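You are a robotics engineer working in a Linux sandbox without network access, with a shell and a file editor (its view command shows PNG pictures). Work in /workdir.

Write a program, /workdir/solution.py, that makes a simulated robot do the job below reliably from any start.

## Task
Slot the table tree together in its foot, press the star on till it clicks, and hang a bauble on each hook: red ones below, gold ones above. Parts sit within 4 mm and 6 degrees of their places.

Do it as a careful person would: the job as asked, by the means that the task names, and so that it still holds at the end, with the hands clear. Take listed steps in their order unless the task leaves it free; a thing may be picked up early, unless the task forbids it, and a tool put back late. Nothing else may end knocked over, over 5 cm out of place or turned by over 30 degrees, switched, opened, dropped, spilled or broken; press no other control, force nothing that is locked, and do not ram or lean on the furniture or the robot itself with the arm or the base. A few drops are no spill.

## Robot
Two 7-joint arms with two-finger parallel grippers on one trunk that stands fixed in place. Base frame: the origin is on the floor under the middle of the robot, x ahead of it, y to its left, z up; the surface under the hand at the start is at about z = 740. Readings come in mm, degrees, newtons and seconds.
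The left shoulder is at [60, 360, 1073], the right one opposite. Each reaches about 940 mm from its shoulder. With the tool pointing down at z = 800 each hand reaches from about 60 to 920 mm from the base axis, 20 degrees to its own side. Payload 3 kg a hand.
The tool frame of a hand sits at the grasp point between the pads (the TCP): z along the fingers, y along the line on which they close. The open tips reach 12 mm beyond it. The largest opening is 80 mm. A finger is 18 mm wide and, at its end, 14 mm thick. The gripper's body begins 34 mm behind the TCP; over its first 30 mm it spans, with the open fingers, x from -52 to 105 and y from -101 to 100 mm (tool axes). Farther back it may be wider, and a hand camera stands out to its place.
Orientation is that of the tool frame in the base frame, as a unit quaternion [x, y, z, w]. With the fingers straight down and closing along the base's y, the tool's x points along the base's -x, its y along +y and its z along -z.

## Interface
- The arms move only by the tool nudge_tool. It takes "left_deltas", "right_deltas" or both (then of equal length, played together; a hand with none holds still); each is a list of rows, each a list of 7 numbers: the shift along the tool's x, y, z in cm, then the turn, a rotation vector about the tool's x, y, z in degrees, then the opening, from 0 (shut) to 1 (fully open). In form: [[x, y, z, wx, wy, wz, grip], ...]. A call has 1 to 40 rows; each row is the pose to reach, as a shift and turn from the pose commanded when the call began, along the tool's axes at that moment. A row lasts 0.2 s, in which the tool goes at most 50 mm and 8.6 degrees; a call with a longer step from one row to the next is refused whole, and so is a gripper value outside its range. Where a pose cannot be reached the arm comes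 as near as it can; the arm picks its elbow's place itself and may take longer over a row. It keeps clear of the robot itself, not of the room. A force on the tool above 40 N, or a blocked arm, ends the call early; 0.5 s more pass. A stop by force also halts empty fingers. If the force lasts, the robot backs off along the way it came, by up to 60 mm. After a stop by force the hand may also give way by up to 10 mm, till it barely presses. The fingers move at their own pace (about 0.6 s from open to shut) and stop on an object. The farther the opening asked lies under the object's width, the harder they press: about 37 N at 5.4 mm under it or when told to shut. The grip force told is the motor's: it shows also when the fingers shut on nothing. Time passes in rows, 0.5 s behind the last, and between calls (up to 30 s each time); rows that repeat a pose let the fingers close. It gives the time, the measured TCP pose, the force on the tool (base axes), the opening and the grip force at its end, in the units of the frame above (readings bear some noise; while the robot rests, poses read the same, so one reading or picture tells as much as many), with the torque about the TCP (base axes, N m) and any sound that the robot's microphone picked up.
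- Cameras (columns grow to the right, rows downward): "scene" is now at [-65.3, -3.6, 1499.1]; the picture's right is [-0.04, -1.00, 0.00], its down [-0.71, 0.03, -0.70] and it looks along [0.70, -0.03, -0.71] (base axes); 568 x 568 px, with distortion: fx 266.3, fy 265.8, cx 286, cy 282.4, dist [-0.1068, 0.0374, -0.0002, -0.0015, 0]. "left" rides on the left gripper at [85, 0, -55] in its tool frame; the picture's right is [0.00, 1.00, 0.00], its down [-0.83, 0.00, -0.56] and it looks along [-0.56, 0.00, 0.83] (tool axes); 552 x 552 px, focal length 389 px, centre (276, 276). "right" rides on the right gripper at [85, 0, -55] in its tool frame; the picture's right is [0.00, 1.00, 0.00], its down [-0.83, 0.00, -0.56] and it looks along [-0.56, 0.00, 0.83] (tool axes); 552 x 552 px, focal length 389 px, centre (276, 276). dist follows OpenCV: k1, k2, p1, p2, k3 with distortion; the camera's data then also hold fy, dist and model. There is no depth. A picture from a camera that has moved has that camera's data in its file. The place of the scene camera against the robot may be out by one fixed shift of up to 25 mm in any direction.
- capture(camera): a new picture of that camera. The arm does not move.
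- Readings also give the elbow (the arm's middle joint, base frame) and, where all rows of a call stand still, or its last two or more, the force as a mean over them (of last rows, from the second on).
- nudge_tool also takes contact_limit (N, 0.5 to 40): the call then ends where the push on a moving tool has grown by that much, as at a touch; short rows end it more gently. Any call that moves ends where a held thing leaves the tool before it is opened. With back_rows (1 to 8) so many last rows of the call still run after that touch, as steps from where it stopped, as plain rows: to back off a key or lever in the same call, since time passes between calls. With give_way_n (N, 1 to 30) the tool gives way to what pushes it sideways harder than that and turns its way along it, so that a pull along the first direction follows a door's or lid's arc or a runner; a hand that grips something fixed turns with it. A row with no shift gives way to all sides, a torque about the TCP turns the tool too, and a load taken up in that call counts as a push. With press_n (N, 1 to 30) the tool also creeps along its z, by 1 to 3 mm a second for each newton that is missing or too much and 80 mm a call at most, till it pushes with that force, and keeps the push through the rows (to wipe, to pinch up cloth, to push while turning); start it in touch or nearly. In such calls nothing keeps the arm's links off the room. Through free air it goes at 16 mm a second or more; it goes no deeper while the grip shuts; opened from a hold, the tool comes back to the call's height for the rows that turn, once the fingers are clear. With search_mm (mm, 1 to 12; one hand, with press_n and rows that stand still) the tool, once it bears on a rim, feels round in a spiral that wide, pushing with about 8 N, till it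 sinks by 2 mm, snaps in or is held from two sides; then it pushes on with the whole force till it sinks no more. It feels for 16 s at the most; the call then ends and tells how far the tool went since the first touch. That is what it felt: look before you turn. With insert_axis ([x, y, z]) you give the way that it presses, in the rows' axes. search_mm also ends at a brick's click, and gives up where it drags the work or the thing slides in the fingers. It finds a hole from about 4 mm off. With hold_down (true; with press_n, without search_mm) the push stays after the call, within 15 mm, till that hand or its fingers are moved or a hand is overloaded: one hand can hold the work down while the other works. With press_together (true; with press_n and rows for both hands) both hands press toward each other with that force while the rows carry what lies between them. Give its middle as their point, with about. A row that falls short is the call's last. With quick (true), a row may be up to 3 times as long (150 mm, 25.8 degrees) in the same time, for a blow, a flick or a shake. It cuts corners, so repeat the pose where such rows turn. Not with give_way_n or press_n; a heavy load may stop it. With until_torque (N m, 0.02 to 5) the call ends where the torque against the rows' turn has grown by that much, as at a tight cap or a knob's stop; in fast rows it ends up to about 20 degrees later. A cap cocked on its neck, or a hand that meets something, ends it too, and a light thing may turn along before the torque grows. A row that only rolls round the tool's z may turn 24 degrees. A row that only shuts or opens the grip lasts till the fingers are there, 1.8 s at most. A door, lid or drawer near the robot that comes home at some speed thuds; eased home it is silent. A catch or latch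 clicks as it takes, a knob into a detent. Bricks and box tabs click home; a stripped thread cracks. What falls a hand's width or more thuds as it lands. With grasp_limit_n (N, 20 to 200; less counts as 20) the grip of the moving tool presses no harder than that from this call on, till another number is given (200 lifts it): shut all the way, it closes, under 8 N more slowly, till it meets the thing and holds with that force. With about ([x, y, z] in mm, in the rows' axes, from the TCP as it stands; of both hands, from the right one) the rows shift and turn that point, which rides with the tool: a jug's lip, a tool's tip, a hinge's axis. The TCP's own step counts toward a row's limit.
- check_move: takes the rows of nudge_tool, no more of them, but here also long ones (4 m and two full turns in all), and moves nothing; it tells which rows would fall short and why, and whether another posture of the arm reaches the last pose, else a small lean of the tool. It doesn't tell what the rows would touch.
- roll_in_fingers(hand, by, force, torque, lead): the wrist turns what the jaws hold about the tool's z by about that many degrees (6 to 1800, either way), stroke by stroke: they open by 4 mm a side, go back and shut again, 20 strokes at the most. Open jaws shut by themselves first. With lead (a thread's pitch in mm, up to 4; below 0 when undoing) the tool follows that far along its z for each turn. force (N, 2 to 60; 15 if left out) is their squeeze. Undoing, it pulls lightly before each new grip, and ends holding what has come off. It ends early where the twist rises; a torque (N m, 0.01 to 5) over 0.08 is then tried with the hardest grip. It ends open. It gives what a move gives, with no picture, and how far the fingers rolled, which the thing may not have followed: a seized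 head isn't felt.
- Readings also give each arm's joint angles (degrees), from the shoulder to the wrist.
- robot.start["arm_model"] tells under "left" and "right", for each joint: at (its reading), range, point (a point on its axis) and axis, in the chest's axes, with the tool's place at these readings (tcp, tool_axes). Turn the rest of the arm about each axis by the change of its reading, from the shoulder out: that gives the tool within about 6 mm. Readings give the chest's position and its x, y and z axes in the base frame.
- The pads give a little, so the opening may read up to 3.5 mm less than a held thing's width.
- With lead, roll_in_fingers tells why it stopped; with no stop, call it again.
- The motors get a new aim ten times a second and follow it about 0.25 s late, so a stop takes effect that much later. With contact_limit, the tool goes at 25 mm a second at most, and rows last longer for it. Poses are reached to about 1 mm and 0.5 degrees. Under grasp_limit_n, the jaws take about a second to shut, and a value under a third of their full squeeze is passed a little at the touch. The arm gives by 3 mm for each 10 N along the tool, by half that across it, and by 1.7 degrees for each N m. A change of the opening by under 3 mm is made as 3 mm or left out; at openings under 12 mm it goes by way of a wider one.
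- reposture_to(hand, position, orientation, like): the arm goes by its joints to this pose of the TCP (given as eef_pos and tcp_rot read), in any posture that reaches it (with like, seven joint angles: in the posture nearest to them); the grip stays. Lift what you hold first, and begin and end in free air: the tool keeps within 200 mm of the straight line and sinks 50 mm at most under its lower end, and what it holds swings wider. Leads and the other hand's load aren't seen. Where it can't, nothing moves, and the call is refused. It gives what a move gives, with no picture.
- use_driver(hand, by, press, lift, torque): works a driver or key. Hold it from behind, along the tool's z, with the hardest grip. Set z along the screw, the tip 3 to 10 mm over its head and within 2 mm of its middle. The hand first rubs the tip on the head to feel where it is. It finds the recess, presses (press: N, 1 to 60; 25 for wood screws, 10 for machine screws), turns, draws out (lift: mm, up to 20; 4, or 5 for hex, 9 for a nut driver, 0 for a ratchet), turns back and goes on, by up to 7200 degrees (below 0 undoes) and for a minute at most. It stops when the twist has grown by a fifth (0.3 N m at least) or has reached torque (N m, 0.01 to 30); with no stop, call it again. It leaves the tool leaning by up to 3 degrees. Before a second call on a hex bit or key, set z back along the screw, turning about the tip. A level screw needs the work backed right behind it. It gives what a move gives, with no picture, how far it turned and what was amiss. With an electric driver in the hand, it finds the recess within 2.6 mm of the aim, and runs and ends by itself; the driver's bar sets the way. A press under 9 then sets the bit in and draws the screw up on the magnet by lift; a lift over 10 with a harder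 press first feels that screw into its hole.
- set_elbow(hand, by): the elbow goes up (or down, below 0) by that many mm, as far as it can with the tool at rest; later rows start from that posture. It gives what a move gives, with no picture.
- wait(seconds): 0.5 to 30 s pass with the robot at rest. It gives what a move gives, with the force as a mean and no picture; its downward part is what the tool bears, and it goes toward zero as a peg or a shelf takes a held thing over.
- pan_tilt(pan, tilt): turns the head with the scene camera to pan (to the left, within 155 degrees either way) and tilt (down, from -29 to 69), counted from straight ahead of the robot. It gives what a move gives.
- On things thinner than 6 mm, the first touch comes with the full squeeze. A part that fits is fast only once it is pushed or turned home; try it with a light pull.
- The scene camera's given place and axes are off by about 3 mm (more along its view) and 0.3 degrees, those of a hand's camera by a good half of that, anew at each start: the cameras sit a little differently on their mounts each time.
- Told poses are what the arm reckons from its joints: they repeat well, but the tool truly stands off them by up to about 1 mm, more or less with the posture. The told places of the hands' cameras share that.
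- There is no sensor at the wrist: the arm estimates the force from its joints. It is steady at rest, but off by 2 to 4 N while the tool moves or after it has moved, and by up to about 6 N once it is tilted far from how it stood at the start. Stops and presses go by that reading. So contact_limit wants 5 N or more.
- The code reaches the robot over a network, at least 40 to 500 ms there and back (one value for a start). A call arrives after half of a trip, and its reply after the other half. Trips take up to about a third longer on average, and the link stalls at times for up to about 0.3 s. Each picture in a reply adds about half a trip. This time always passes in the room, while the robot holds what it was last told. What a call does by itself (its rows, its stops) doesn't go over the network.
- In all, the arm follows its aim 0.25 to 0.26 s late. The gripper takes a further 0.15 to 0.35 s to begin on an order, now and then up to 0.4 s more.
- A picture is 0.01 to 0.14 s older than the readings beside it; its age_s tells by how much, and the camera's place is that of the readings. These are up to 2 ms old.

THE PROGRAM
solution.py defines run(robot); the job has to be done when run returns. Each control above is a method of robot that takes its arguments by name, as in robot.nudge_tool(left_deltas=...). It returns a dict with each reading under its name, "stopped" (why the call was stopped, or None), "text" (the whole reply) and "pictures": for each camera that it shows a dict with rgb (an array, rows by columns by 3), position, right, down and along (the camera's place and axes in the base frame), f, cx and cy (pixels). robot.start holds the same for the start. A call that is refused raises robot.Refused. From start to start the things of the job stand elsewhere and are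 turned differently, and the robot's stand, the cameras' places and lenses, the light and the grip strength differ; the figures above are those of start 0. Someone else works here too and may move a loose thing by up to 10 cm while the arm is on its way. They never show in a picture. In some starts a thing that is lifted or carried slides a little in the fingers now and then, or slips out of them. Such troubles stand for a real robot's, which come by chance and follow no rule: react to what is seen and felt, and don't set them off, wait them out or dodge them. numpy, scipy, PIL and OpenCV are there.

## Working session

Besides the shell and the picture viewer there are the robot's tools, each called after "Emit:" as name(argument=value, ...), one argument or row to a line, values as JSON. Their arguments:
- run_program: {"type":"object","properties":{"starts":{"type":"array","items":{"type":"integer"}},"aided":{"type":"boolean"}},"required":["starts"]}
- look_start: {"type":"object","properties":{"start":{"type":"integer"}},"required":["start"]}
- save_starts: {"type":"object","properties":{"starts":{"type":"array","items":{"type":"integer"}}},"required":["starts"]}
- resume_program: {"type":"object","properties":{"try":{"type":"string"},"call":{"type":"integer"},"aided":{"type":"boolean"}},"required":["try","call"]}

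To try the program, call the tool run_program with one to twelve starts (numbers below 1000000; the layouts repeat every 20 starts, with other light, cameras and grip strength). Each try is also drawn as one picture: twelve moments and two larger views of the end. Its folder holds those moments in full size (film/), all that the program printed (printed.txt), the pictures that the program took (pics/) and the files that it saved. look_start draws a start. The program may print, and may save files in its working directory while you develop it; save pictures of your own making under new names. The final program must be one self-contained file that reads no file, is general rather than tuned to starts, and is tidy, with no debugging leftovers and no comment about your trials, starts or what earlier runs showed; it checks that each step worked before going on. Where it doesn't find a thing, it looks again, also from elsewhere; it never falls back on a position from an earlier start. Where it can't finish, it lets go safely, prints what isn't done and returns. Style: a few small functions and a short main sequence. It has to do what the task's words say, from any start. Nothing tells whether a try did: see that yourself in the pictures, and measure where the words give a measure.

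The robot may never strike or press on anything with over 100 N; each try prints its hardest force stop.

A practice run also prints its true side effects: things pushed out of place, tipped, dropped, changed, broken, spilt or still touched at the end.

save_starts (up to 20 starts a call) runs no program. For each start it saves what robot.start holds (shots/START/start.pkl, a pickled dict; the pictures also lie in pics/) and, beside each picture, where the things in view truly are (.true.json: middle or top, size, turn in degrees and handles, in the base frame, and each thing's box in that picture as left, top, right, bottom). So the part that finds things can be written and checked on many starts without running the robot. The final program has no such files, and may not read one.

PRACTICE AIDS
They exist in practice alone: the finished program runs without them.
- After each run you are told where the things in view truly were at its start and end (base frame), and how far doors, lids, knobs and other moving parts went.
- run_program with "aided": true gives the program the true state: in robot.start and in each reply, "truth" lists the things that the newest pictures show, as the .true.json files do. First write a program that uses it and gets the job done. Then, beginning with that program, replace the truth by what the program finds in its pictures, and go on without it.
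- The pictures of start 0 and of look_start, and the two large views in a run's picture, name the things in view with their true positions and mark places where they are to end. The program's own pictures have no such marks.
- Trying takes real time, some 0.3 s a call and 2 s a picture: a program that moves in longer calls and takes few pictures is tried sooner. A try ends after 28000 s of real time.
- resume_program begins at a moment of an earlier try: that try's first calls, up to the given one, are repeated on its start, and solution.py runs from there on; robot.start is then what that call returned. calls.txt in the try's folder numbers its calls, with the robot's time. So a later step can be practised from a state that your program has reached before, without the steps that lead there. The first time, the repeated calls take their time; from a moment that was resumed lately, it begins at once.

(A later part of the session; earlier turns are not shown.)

View /workdir/pics/all_scene.png

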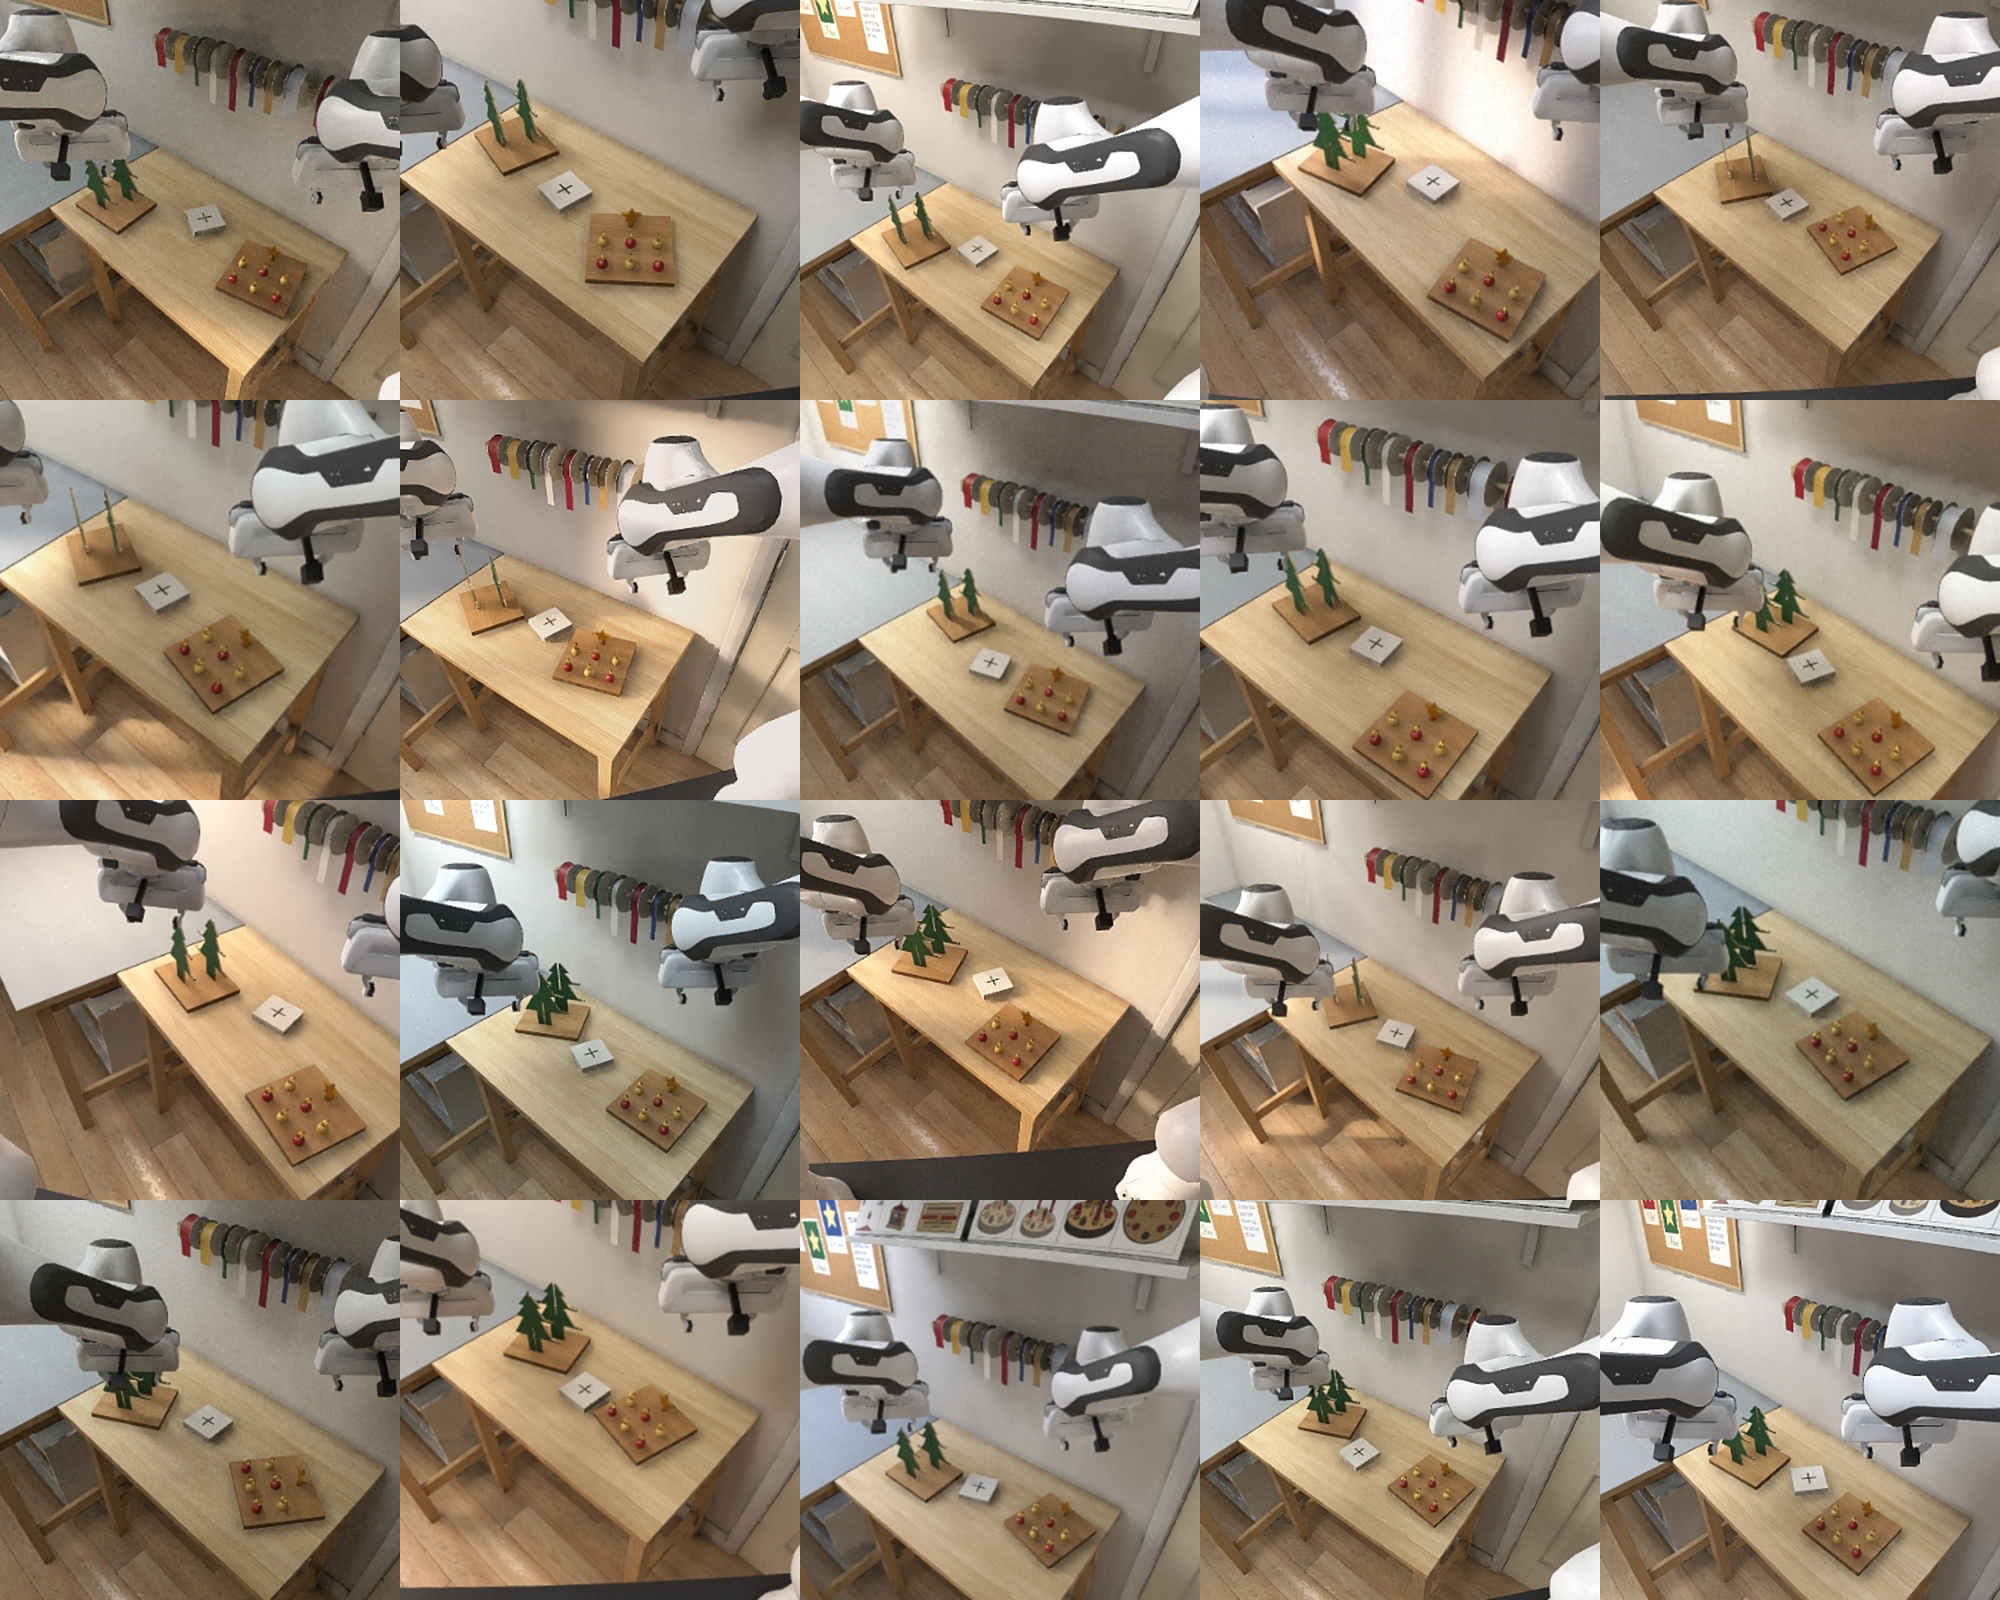

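```bash
cd /workdir; python3 - <<'E'
from PIL import Image
for c in ['left','right']:
    W=Image.new('RGB',(5*400,4*400))
    for s in range(20):
        im=Image.open(f'/workdir/shots/{s}/pics/000_{c}.png').resize((400,400),Image.LANCZOS)
        W.paste(im,((s%5)*400,(s//5)*400))
    W.save(f'/workdir/pics/all_{c}.png')
E
```

```text
(no output)
```

View /workdir/pics/all_left.png

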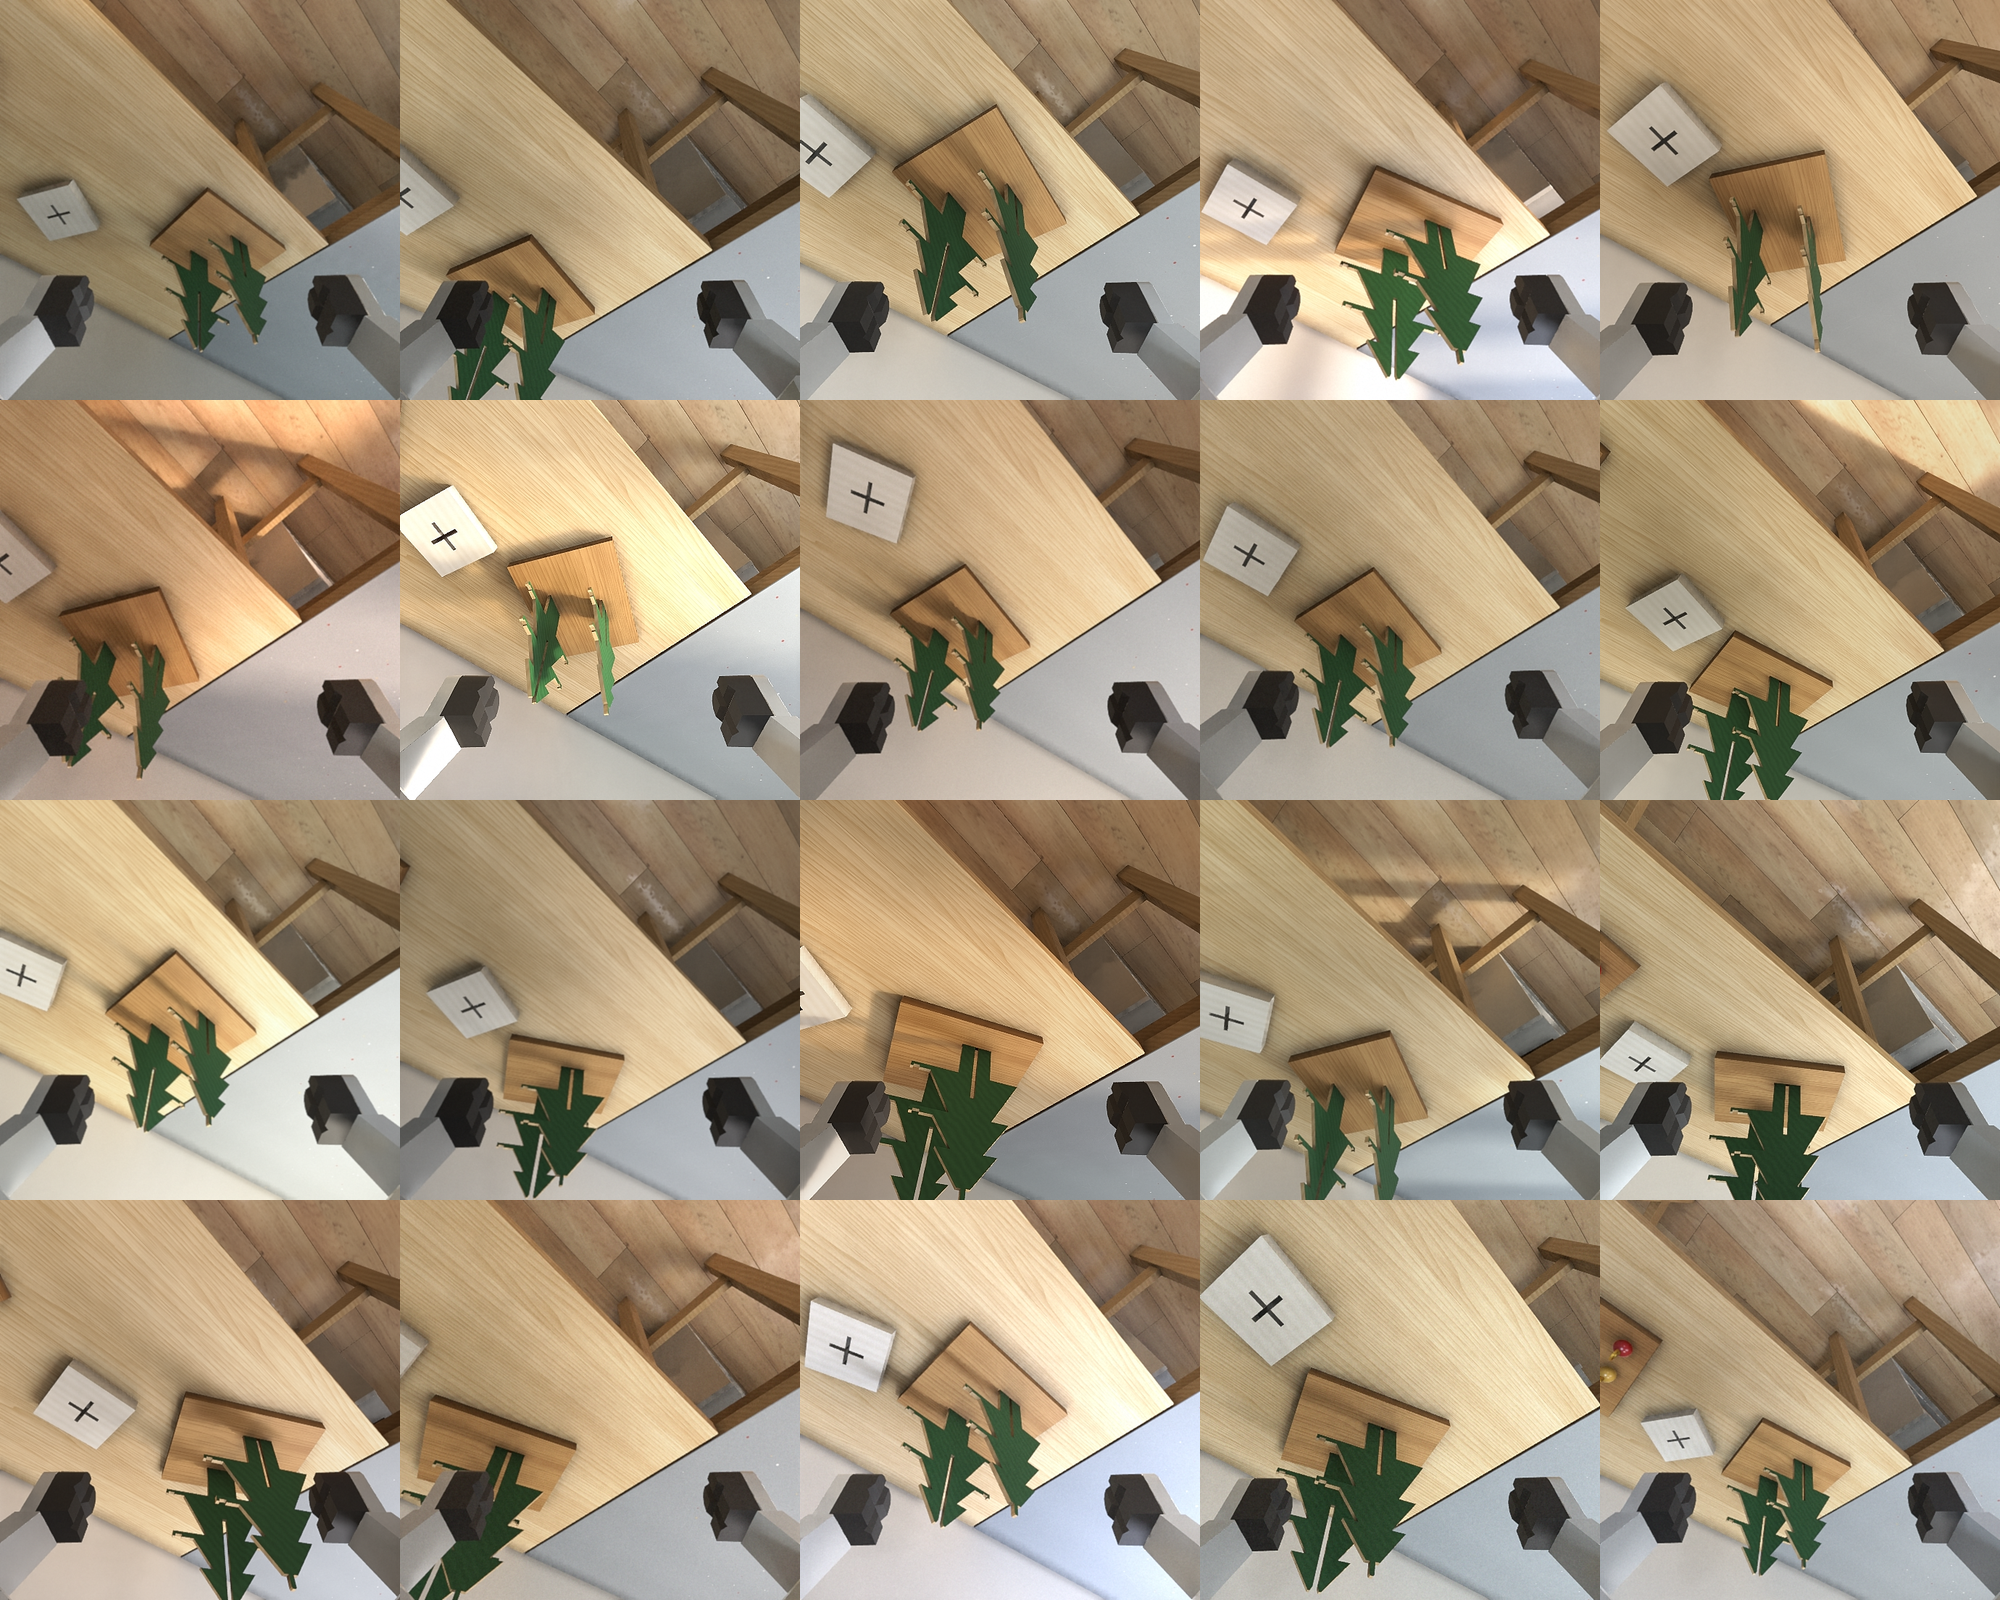

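View /workdir/pics/all_right.png

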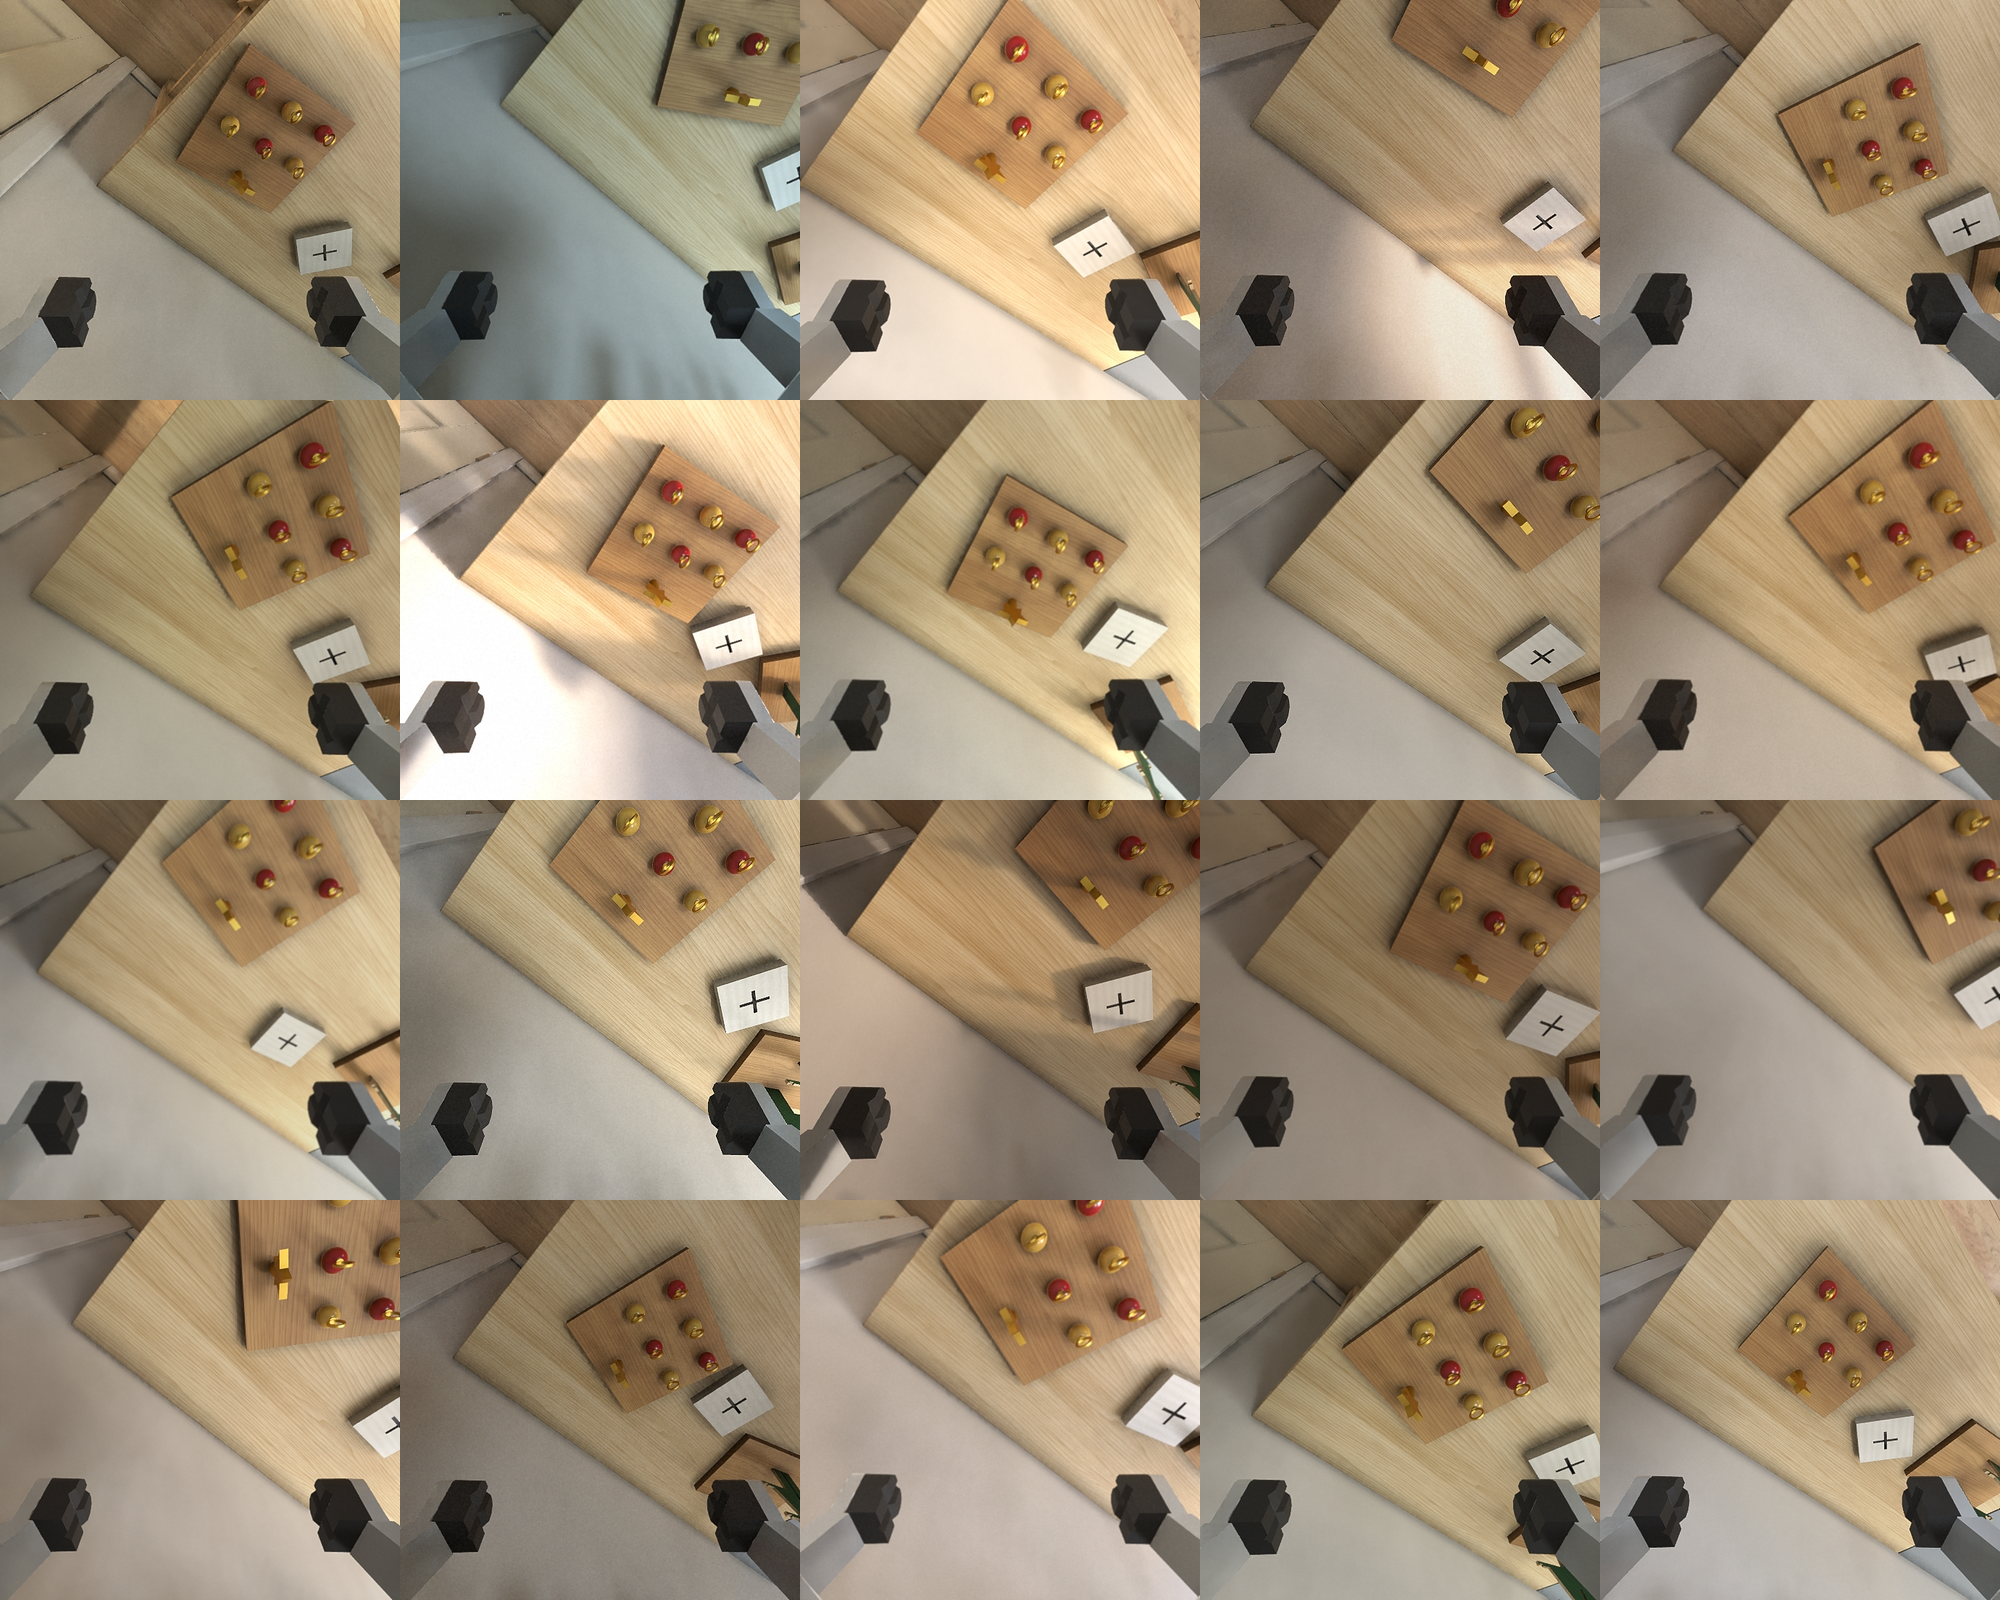

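```bash
mkdir -p /workdir/dev; cd /workdir; cat > dev/lib0.py <<'E'
import numpy as np, pickle, cv2
from scipy.spatial.transform import Rotation as Rot
np.set_printoptions(precision=2, suppress=True, linewidth=160)
UP = np.array([0, 0, 1.0])
CAM_IN_TOOL = np.array([85.0, 0, -55])

def unit(v):
    v = np.asarray(v, float); return v / np.linalg.norm(v)
def heading(deg):
    return np.array([np.cos(np.radians(deg)), np.sin(np.radians(deg)), 0.0])
def rot(axis, deg):
    return Rot.from_rotvec(np.asarray(axis, float) * np.radians(deg)).as_matrix()
def pose(p, R):
    T = np.eye(4); T[:3, :3] = R; T[:3, 3] = p; return T
def tool_axes(yaw, lean=0.0):
    """Fingers down, camera behind when facing yaw; lean>0 swings the fingers forward."""
    return rot(UP, yaw) @ rot([0, 1, 0], -lean) @ np.diag([-1.0, 1, -1])
def view_pose(target, dist, yaw, lean):
    R = tool_axes(yaw, lean)
    along = R @ unit([-0.5632, 0, 0.8263])
    return pose(np.asarray(target, float) - dist * along - R @ CAM_IN_TOOL, R)

class Arm:
    def __init__(s, robot, side):
        s.robot, s.side, s.grip = robot, side, 1.0
        s.last = robot.start
        s.grip = min(1.0, s.last[side + '_gripper_width'] / 80)
        s.cmd = s.measured()
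    def measured(s):
        return pose(s.last[s.side + '_eef_pos'], Rot.from_quat(s.last[s.side + '_tcp_rot']).as_matrix())
    def row(s, T, grip):
        D = np.linalg.inv(s.cmd) @ T
        return [*(D[:3, 3] / 10), *np.degrees(Rot.from_matrix(D[:3, :3]).as_rotvec()), grip]
    def path(s, ways, step=40, turn=8):
        out, A = [], s.cmd
        for B in ways:
            w = Rot.from_matrix(A[:3, :3].T @ B[:3, :3]).as_rotvec()
            n = int(max(1, np.ceil(np.linalg.norm(B[:3, 3] - A[:3, 3]) / step), np.ceil(np.degrees(np.linalg.norm(w)) / turn)))
            for k in range(1, n + 1):
                out.append(pose(A[:3, 3] + (B[:3, 3] - A[:3, 3]) * k / n, A[:3, :3] @ Rot.from_rotvec(w * k / n).as_matrix()))
            A = B
        return out
    def move(s, *ways, grip=None, step=40, turn=8, hold=0, **kw):
        if grip is not None: s.grip = grip
        P = s.path(ways, step, turn); P += [P[-1]] * hold
        while P:
            part, P = P[:40], P[40:]
            s.last = s.robot.nudge_tool(**{s.side + '_deltas': [[float(x) for x in s.row(T, s.grip)] for T in part]}, **kw)
            s.cmd = part[-1]
            if s.last['stopped']:
                s.cmd = s.measured(); break
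        return s.last
    def check(s, *ways):
        return s.robot.check_move(**{s.side + '_deltas': [[float(x) for x in s.row(T, s.grip)] for T in ways]})
    def look(s):
        r = s.robot.capture(camera=s.side)
        return r['pictures'][s.side]
def thing(truth, name):
    return [t for t in truth if t['name'] == name]
E
cat > dev/ex1.py <<'E'
def run(robot):
    print(robot.start.keys())
    tr = robot.start['truth']
    print(tr)
    L, R = Arm(robot, 'left'), Arm(robot, 'right')
    two = thing(tr, 'two-hook tree half')[0]; four = thing(tr, 'four-hook tree half')[0]
    foot = thing(tr, 'tree foot')[0]; star = thing(tr, 'tree star')[0]; bb = thing(tr, 'bauble board')[0]
    yaw = two['yaw'] + 90
    shots = []
    def shot(A, T, name):
        print(name, A.check(T)['text'][:300])
        r = A.move(T, hold=2)
        print(name, r['stopped'], A.measured()[:3, 3] - T[:3, 3], r[A.side + '_joint angles'], list(r['pictures'].keys()))
        if len(shots) == 0: print(r['text']); print(r.keys())
        shots.append((name, A.look(), A.measured()))
    c = np.array(two['centre'])
    shot(L, view_pose(c, 330, yaw, 15), 'a')
    shot(L, view_pose(c + [0, 0, 10], 240, yaw, 35), 'b')
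    shot(L, view_pose(c + [0, 0, 60], 170, yaw, 35), 'c')
    shot(L, view_pose(c + [0, 0, -40], 190, yaw, 25), 'd')
    shot(L, view_pose(c, 330, yaw, 15), 'e')
    L.move(pose([500, 300, 1100], tool_axes(0)))
    f = np.array(foot['centre']) + [0, 0, 11]
    shot(R, view_pose(f, 250, 0, 0), 'f0')
    shot(R, view_pose(f, 140, foot['yaw'] + 135, -20), 'f1')
    s = np.array(star['centre'])
    R.move(pose([550, -150, 1000], tool_axes(0)))
    shot(R, view_pose(s, 170, star['yaw'] - 180, 15), 's1')
    b = np.array(bb['centre']) + [0, 0, 30]
    shot(R, view_pose(b, 170, bb['yaw'] + 180, 15), 'b1')
    shot(R, view_pose(b, 200, bb['yaw'] + 180, -30), 'b2')
    pickle.dump(shots, open('ex1.pkl', 'wb'))
E
cat dev/lib0.py dev/ex1.py > solution.py
```

```text
(no output)
```

Emit:
run_program(
  starts=[18],
  aided=true,
)

```text
start 18: the program ran to its end; ended at 29 s after 32 calls; force stops 0; side effects: none; picture: runs/003_start18/film.png
truly, at the start (base frame, mm): tree foot middle [677.0, 27.0, 750.0], turned -146.0 degrees; four-hook tree half middle [910.0, 84.0, 844.0], turned -115.0 degrees; two-hook tree half middle [846.0, 137.0, 850.0], turned -115.0 degrees; hanging bauble middle [516.0, -98.0, 776.0], turned -145.0 degrees; hanging bauble middle [502.0, -182.0, 776.0], turned -145.0 degrees; hanging bauble middle [467.0, -133.0, 776.0], turned -145.0 degrees; hanging bauble middle [551.0, -147.0, 776.0], turned -145.0 degrees; hanging bauble middle [418.0, -168.0, 776.0], turned -145.0 degrees; hanging bauble middle [453.0, -217.0, 776.0], turned -145.0 degrees; tree star middle [537.0, -231.0, 785.0], turned 125.0 degrees; bauble board middle [502.0, -182.0, 751.0], turned -145.0 degrees; tree board middle [880.0, 115.0,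 748.0], turned -115.0 degrees
truly, at the end (base frame, mm): tree foot middle [677.0, 27.0, 750.0], turned -146.0 degrees; four-hook tree half middle [910.0, 84.0, 844.0], turned -115.0 degrees; two-hook tree half middle [846.0, 137.0, 850.0], turned -115.0 degrees; hanging bauble middle [516.0, -98.0, 776.0], turned -145.0 degrees; hanging bauble middle [502.0, -182.0, 776.0], turned -145.0 degrees; hanging bauble middle [467.0, -133.0, 776.0], turned -145.0 degrees; hanging bauble middle [551.0, -147.0, 776.0], turned -145.0 degrees; hanging bauble middle [418.0, -168.0, 776.0], turned -145.0 degrees; hanging bauble middle [453.0, -217.0, 776.0], turned -145.0 degrees; tree star middle [537.0, -231.0, 785.0], turned 125.0 degrees; bauble board middle [502.0, -182.0, 751.0], turned -145.0 degrees
': 0, 'foot_top_z': [740.0, 762.0]}, {'name': 'tree board', 'centre': [880.0, 115.0, 748.0], 'size': [210.0, 170.0, 16.0], 'yaw': -115.0, 'tilt': 0, 'foot_top_z': [740.0, 756.0]}]
a every row is in reach
a None [-0.04  0.42  0.24] [5.2, 15.4, 8.6, 108.3, 1.0, 41.9, -12.4] []
time_s: 1.9
left_eef_pos: [706.6, 202.4, 1034.4]
left_tcp_rot: [0.214, 0.968, -0.028, 0.127]
left_force: [-0.8, -0.9, 0.5]
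left_mean force: [-0.77, -0.62, 0.3]
left_torque: [-0.02, 0.14, 0.03]
left_gripper_width: 80.0
left_finger_force: 0.1
left_joint angles: [5.2, 15.4, 8.6, 108.3, 1.0, 41.9, -12.4]
left_elbow: [221.0, 332.9, 1356.0]
right_eef_pos: [420.0, -243.7, 1020.8]
right_tcp_rot: [0.001, 1.0, 0.0, 0.0]
right_force: [1.6, 0.0, -0.6]
right_mean force: [1.62, 0.02, -0.58]
right_torque: [-0.04, 0.2, -0.01]
right_gripper_width: 80.0
right_finger_force: 0.0
right_joint angles: [12.6, -26.4, 5.3, 153.3, 3.0, 53.1, 15.7]
right_elbow: [-7.0, -367.0, 1393.0]
left joints allow a turn about the tool's z of: [230.0, -140.0]
chest position: [0.1, 0.1, 1073.0]
chest axes: [[1.0, 0.0, 0.0], [0.0, 1.0, 0.0], [0.0, 0.0, 1.0]]
head pan, tilt: [-8.8, 42.1]
dict_keys(['stopped', 'text', 'time_s', 'left_eef_pos', 'left_tcp_rot', 'left_force', 'left_mean force', 'left_torque', 'left_gripper_width', 'left_finger_force', 'left_joint angles', 'left_elbow', 'right_eef_pos', 'right_tcp_rot', 'right_force', 'right_mean force', 'right_torque', 'right_gripper_width', 'right_finger_force', 'right_joint angles', 'right_elbow', "left joints allow a turn about the tool's z of", 'chest position', 'chest axes', 'head pan, tilt', 'truth', 'pictures'])
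b every row is in reach
b None [0.15 0.09 0.28] [-0.2, 25.6, 15.8, 117.5, 9.7, 3.5, -22.6] []
c every row is in reach
c None [ 0.01 -0.34 -0.55] [6.2, 31.9, 10.1, 101.9, 6.5, 12.3, -17.9] []
d every row is in reach
d None [-0.35 -0.25  0.06] [9.6, 39.4, 6.0, 97.0, 3.6, 19.4, -14.8] []
e every row is in reach
e None [-0.24  0.22  0.34] [8.5, 15.3, 5.0, 108.4, 2.5, 41.8, -13.4] []
f0 every row is in reach
f0 None [ 0.1   0.2  -0.18] [23.8, 33.7, 12.7, 95.2, -8.9, 52.1, 40.0] []
f1 every row is in reach
f1 None [ 0.75 -0.34  0.18] [23.1, 75.8, 12.8, 32.5, 0.1, 87.7, 39.0] []
s1 every row is in reach
s1 None [ 0.34 -0.52 -0.48] [15.3, 10.6, 4.5, 141.1, -33.7, 28.5, 104.5] []
b1 every row is in reach
b1 None [ 0.42 -0.36 -0.08] [-24.3, 7.7, 41.6, 156.7, -8.3, 3.1, -10.1] []
b2 every row is in reach
b2 None [ 0.25  0.31 -0.11] [-7.1, 28.5, 34.6, 110.8, -19.6, 77.1, 3.4] []
```

```bash
cd /workdir; ls runs/003_start18 runs/003_start18/pics; cat runs/003_start18/calls.txt | cut -c1-150 | head -8; cat > dev/mont.py <<'E'
import sys, glob
from PIL import Image, ImageDraw
def mont(files, out, cols=3, size=552):
    rows=(len(files)+cols-1)//cols
    W=Image.new('RGB',(cols*size,rows*size))
    for i,f in enumerate(files):
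        im=Image.open(f).convert('RGB').resize((size,size),Image.LANCZOS)
        ImageDraw.Draw(im).text((4,4),f[-32:],fill=(255,0,255))
        W.paste(im,((i%cols)*size,(i//cols)*size))
    W.save(out)
if __name__=='__main__':
    mont(sys.argv[4:],sys.argv[1],int(sys.argv[2]),int(sys.argv[3]))
E
python3 dev/mont.py pics/m.png 3 552 $(ls runs/003_start18/pics/*.png | grep -v 000_ | grep -v '013_\|015_left' | head -12)
```

```text
runs/003_start18:
calls.txt
ex1.pkl
film
film.png
pics
printed.txt
solution.py

runs/003_start18/pics:
000_left.json
000_left.png
000_right.json
000_right.png
000_scene.json
000_scene.png
003_left.json
003_left.png
006_left.json
006_left.png
010_left.json
010_left.png
013_left.json
013_left.png
016_left.json
016_left.png
021_right.json
021_right.png
025_right.json
025_right.png
030_right.json
030_right.png
033_right.json
033_right.png
037_right.json
037_right.png
1 0.1 s check_move
2 1.9 s nudge_tool
3 1.9 s capture
4 2.0 s check_move
5 3.6 s nudge_tool
6 3.6 s capture
7 3.8 s check_move
8 5.1 s nudge_tool
```

View /workdir/pics/m.png

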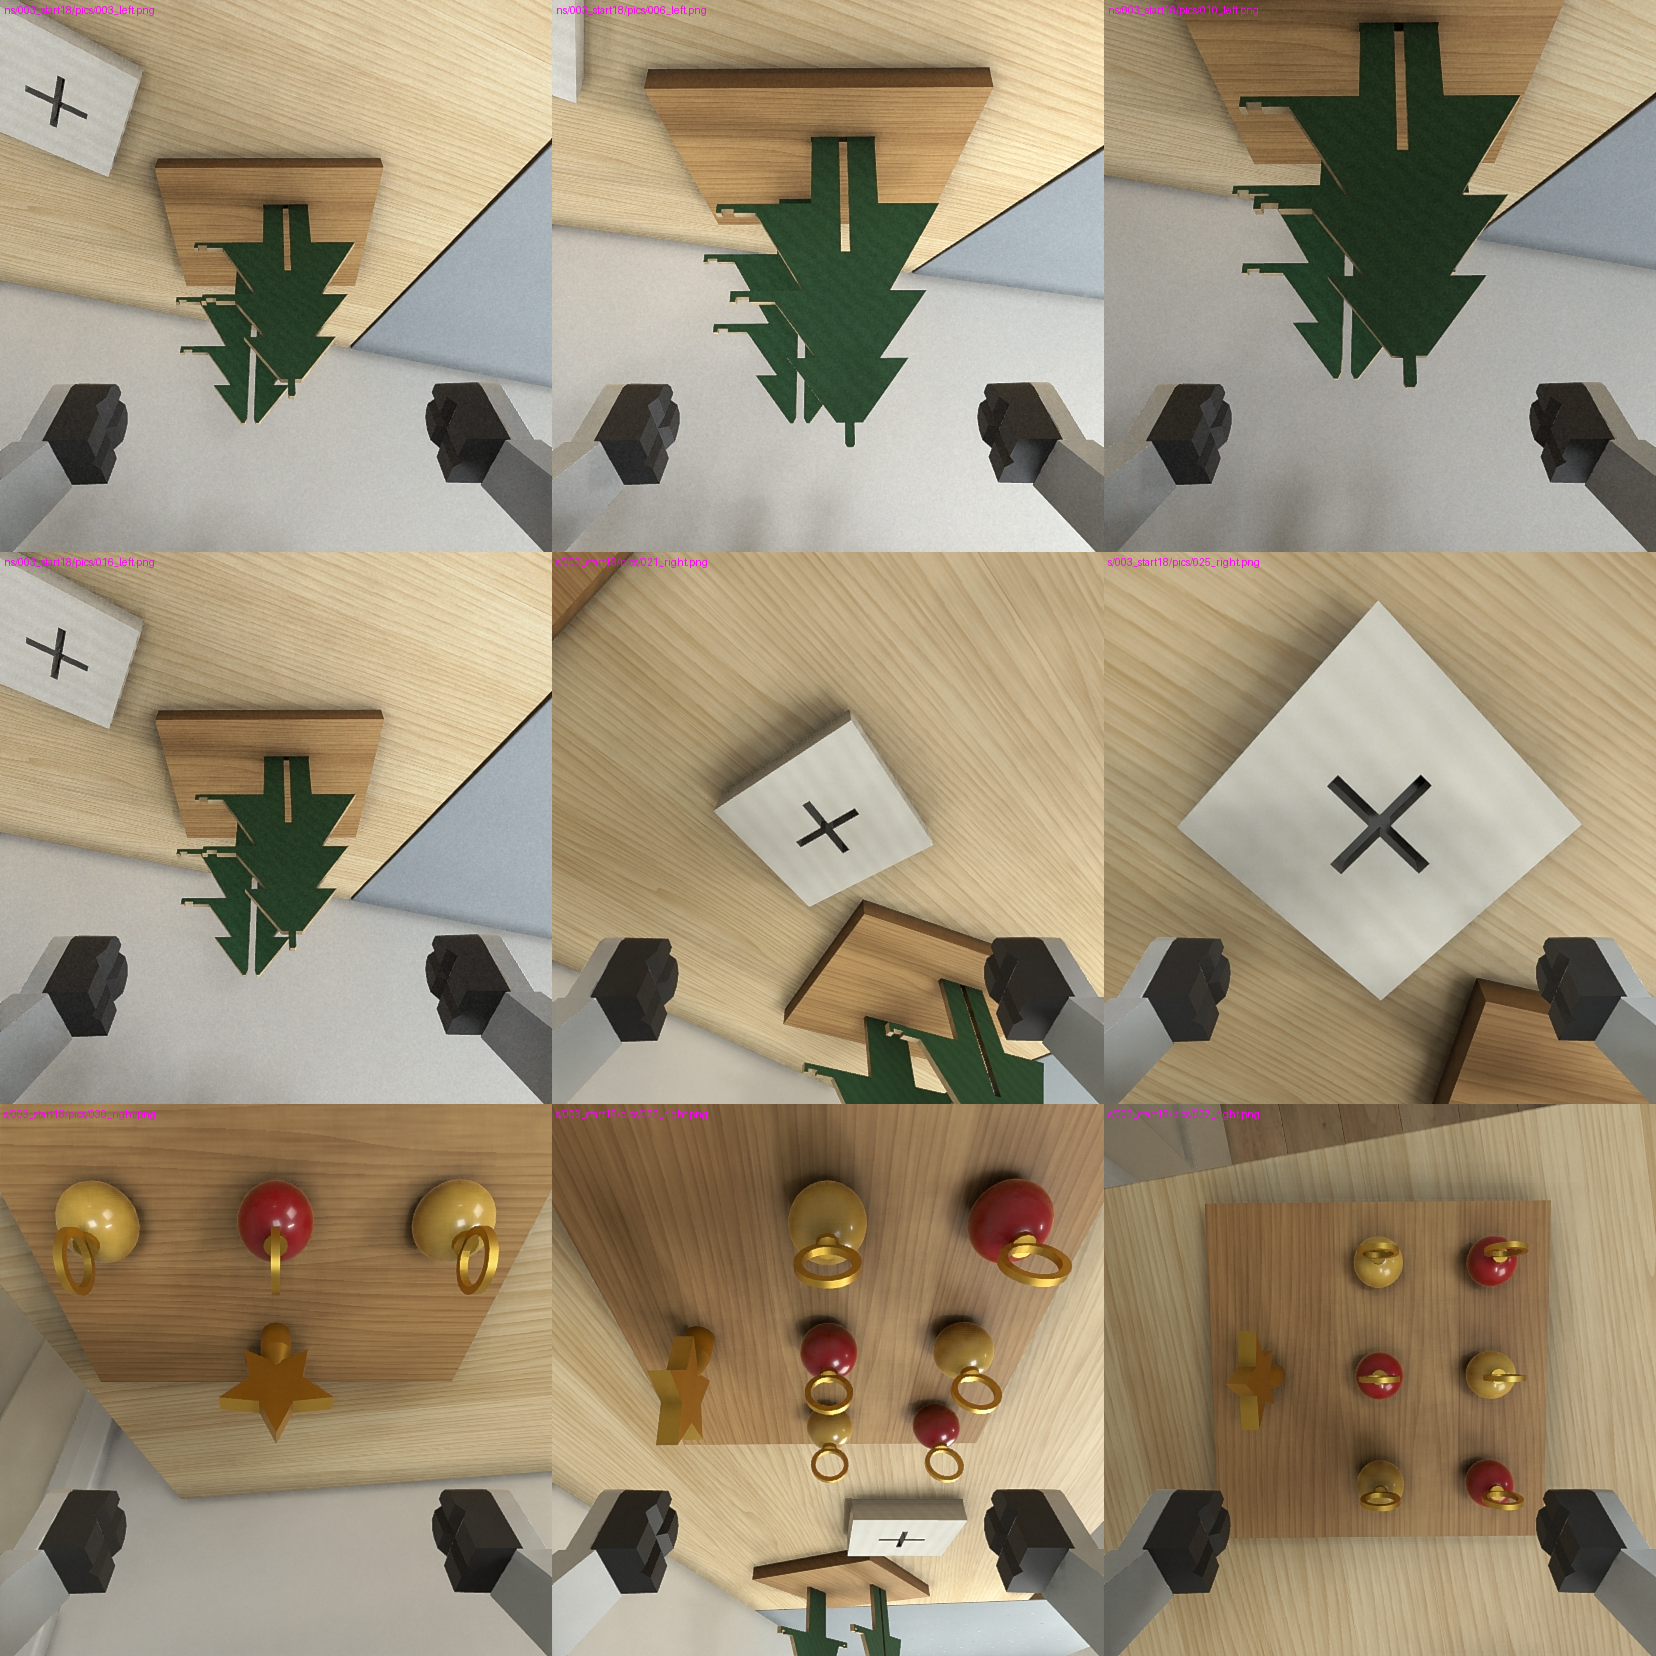

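```bash
cd /workdir; cat > dev/geo.py <<'E'
import numpy as np, cv2, json, pickle
from PIL import Image
import sys; sys.path.insert(0,'/workdir/dev')
from lib0 import *
def load(f):
    p=json.load(open(f.replace('.png','.json')))
    p={k:(np.array(v) if isinstance(v,list) else v) for k,v in p.items()}
    p['rgb']=np.array(Image.open(f).convert('RGB')); return p
def proj(p,X):
    d=np.asarray(X,float)-p['position']
    z=d@p['along']; x=d@p['right']/z; y=d@p['down']/z
    if 'dist' in p:
        k1,k2,p1,p2,k3=p['dist']; r=x*x+y*y; g=1+k1*r+k2*r*r+k3*r**3
        x,y=x*g+2*p1*x*y+p2*(r+2*x*x), y*g+p1*(r+2*y*y)+2*p2*x*y
    return np.stack([p['cx']+p['f']*x,p['cy']+p.get('fy',p['f'])*y],-1)
def rect(p,o,u,v,ur,vr,s=5,grid=10,off=-0.5):
    U,V=np.meshgrid(np.arange(ur[0]*s,ur[1]*s)/s,np.arange(vr[1]*s,vr[0]*s,-1)/s)
    X=np.asarray(o,float)+U[...,None]*np.asarray(u)+V[...,None]*np.asarray(v)
    m=(proj(p,X)+off).astype(np.float32)
    im=cv2.remap(p['rgb'],m[...,0],m[...,1],cv2.INTER_CUBIC)
    if grid:
        g=im.copy()
        for a in range(int(np.ceil(ur[0]/grid))*grid,int(ur[1]),grid):
            x=int((a-ur[0])*s); cv2.line(g,(x,0),(x,im.shape[0]),(255,0,255),1)
        for a in range(int(np.ceil(vr[0]/grid))*grid,int(vr[1]),grid):
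            y=int((vr[1]-a)*s); cv2.line(g,(0,y),(im.shape[1],y),(255,0,255),1)
        im=cv2.addWeighted(im,0.7,g,0.3,0)
        for a in range(int(np.ceil(ur[0]/grid))*grid,int(ur[1]),grid):
            cv2.putText(im,str(a),(int((a-ur[0])*s)+1,12),0,0.35,(0,0,255))
        for a in range(int(np.ceil(vr[0]/grid))*grid,int(vr[1]),grid):
            cv2.putText(im,str(a),(1,int((vr[1]-a)*s)-2),0,0.35,(0,0,255))
    return im
def save(im,f): Image.fromarray(im).save('/workdir/pics/'+f)
E
python3 - <<'E'
import sys; sys.path.insert(0,'/workdir/dev')
from geo import *
P='/workdir/runs/003_start18/pics/'
u=heading(-115); n=heading(-205)
o=np.array([846,137,744.])-10*u
ims=[rect(load(P+f),o+2.5*n,u,UP,(-75,95),(0,220),s=5) for f in ['006_left.png','013_left.png']]
save(np.hstack(ims),'r.png')
E
```

```text
(no output)
```

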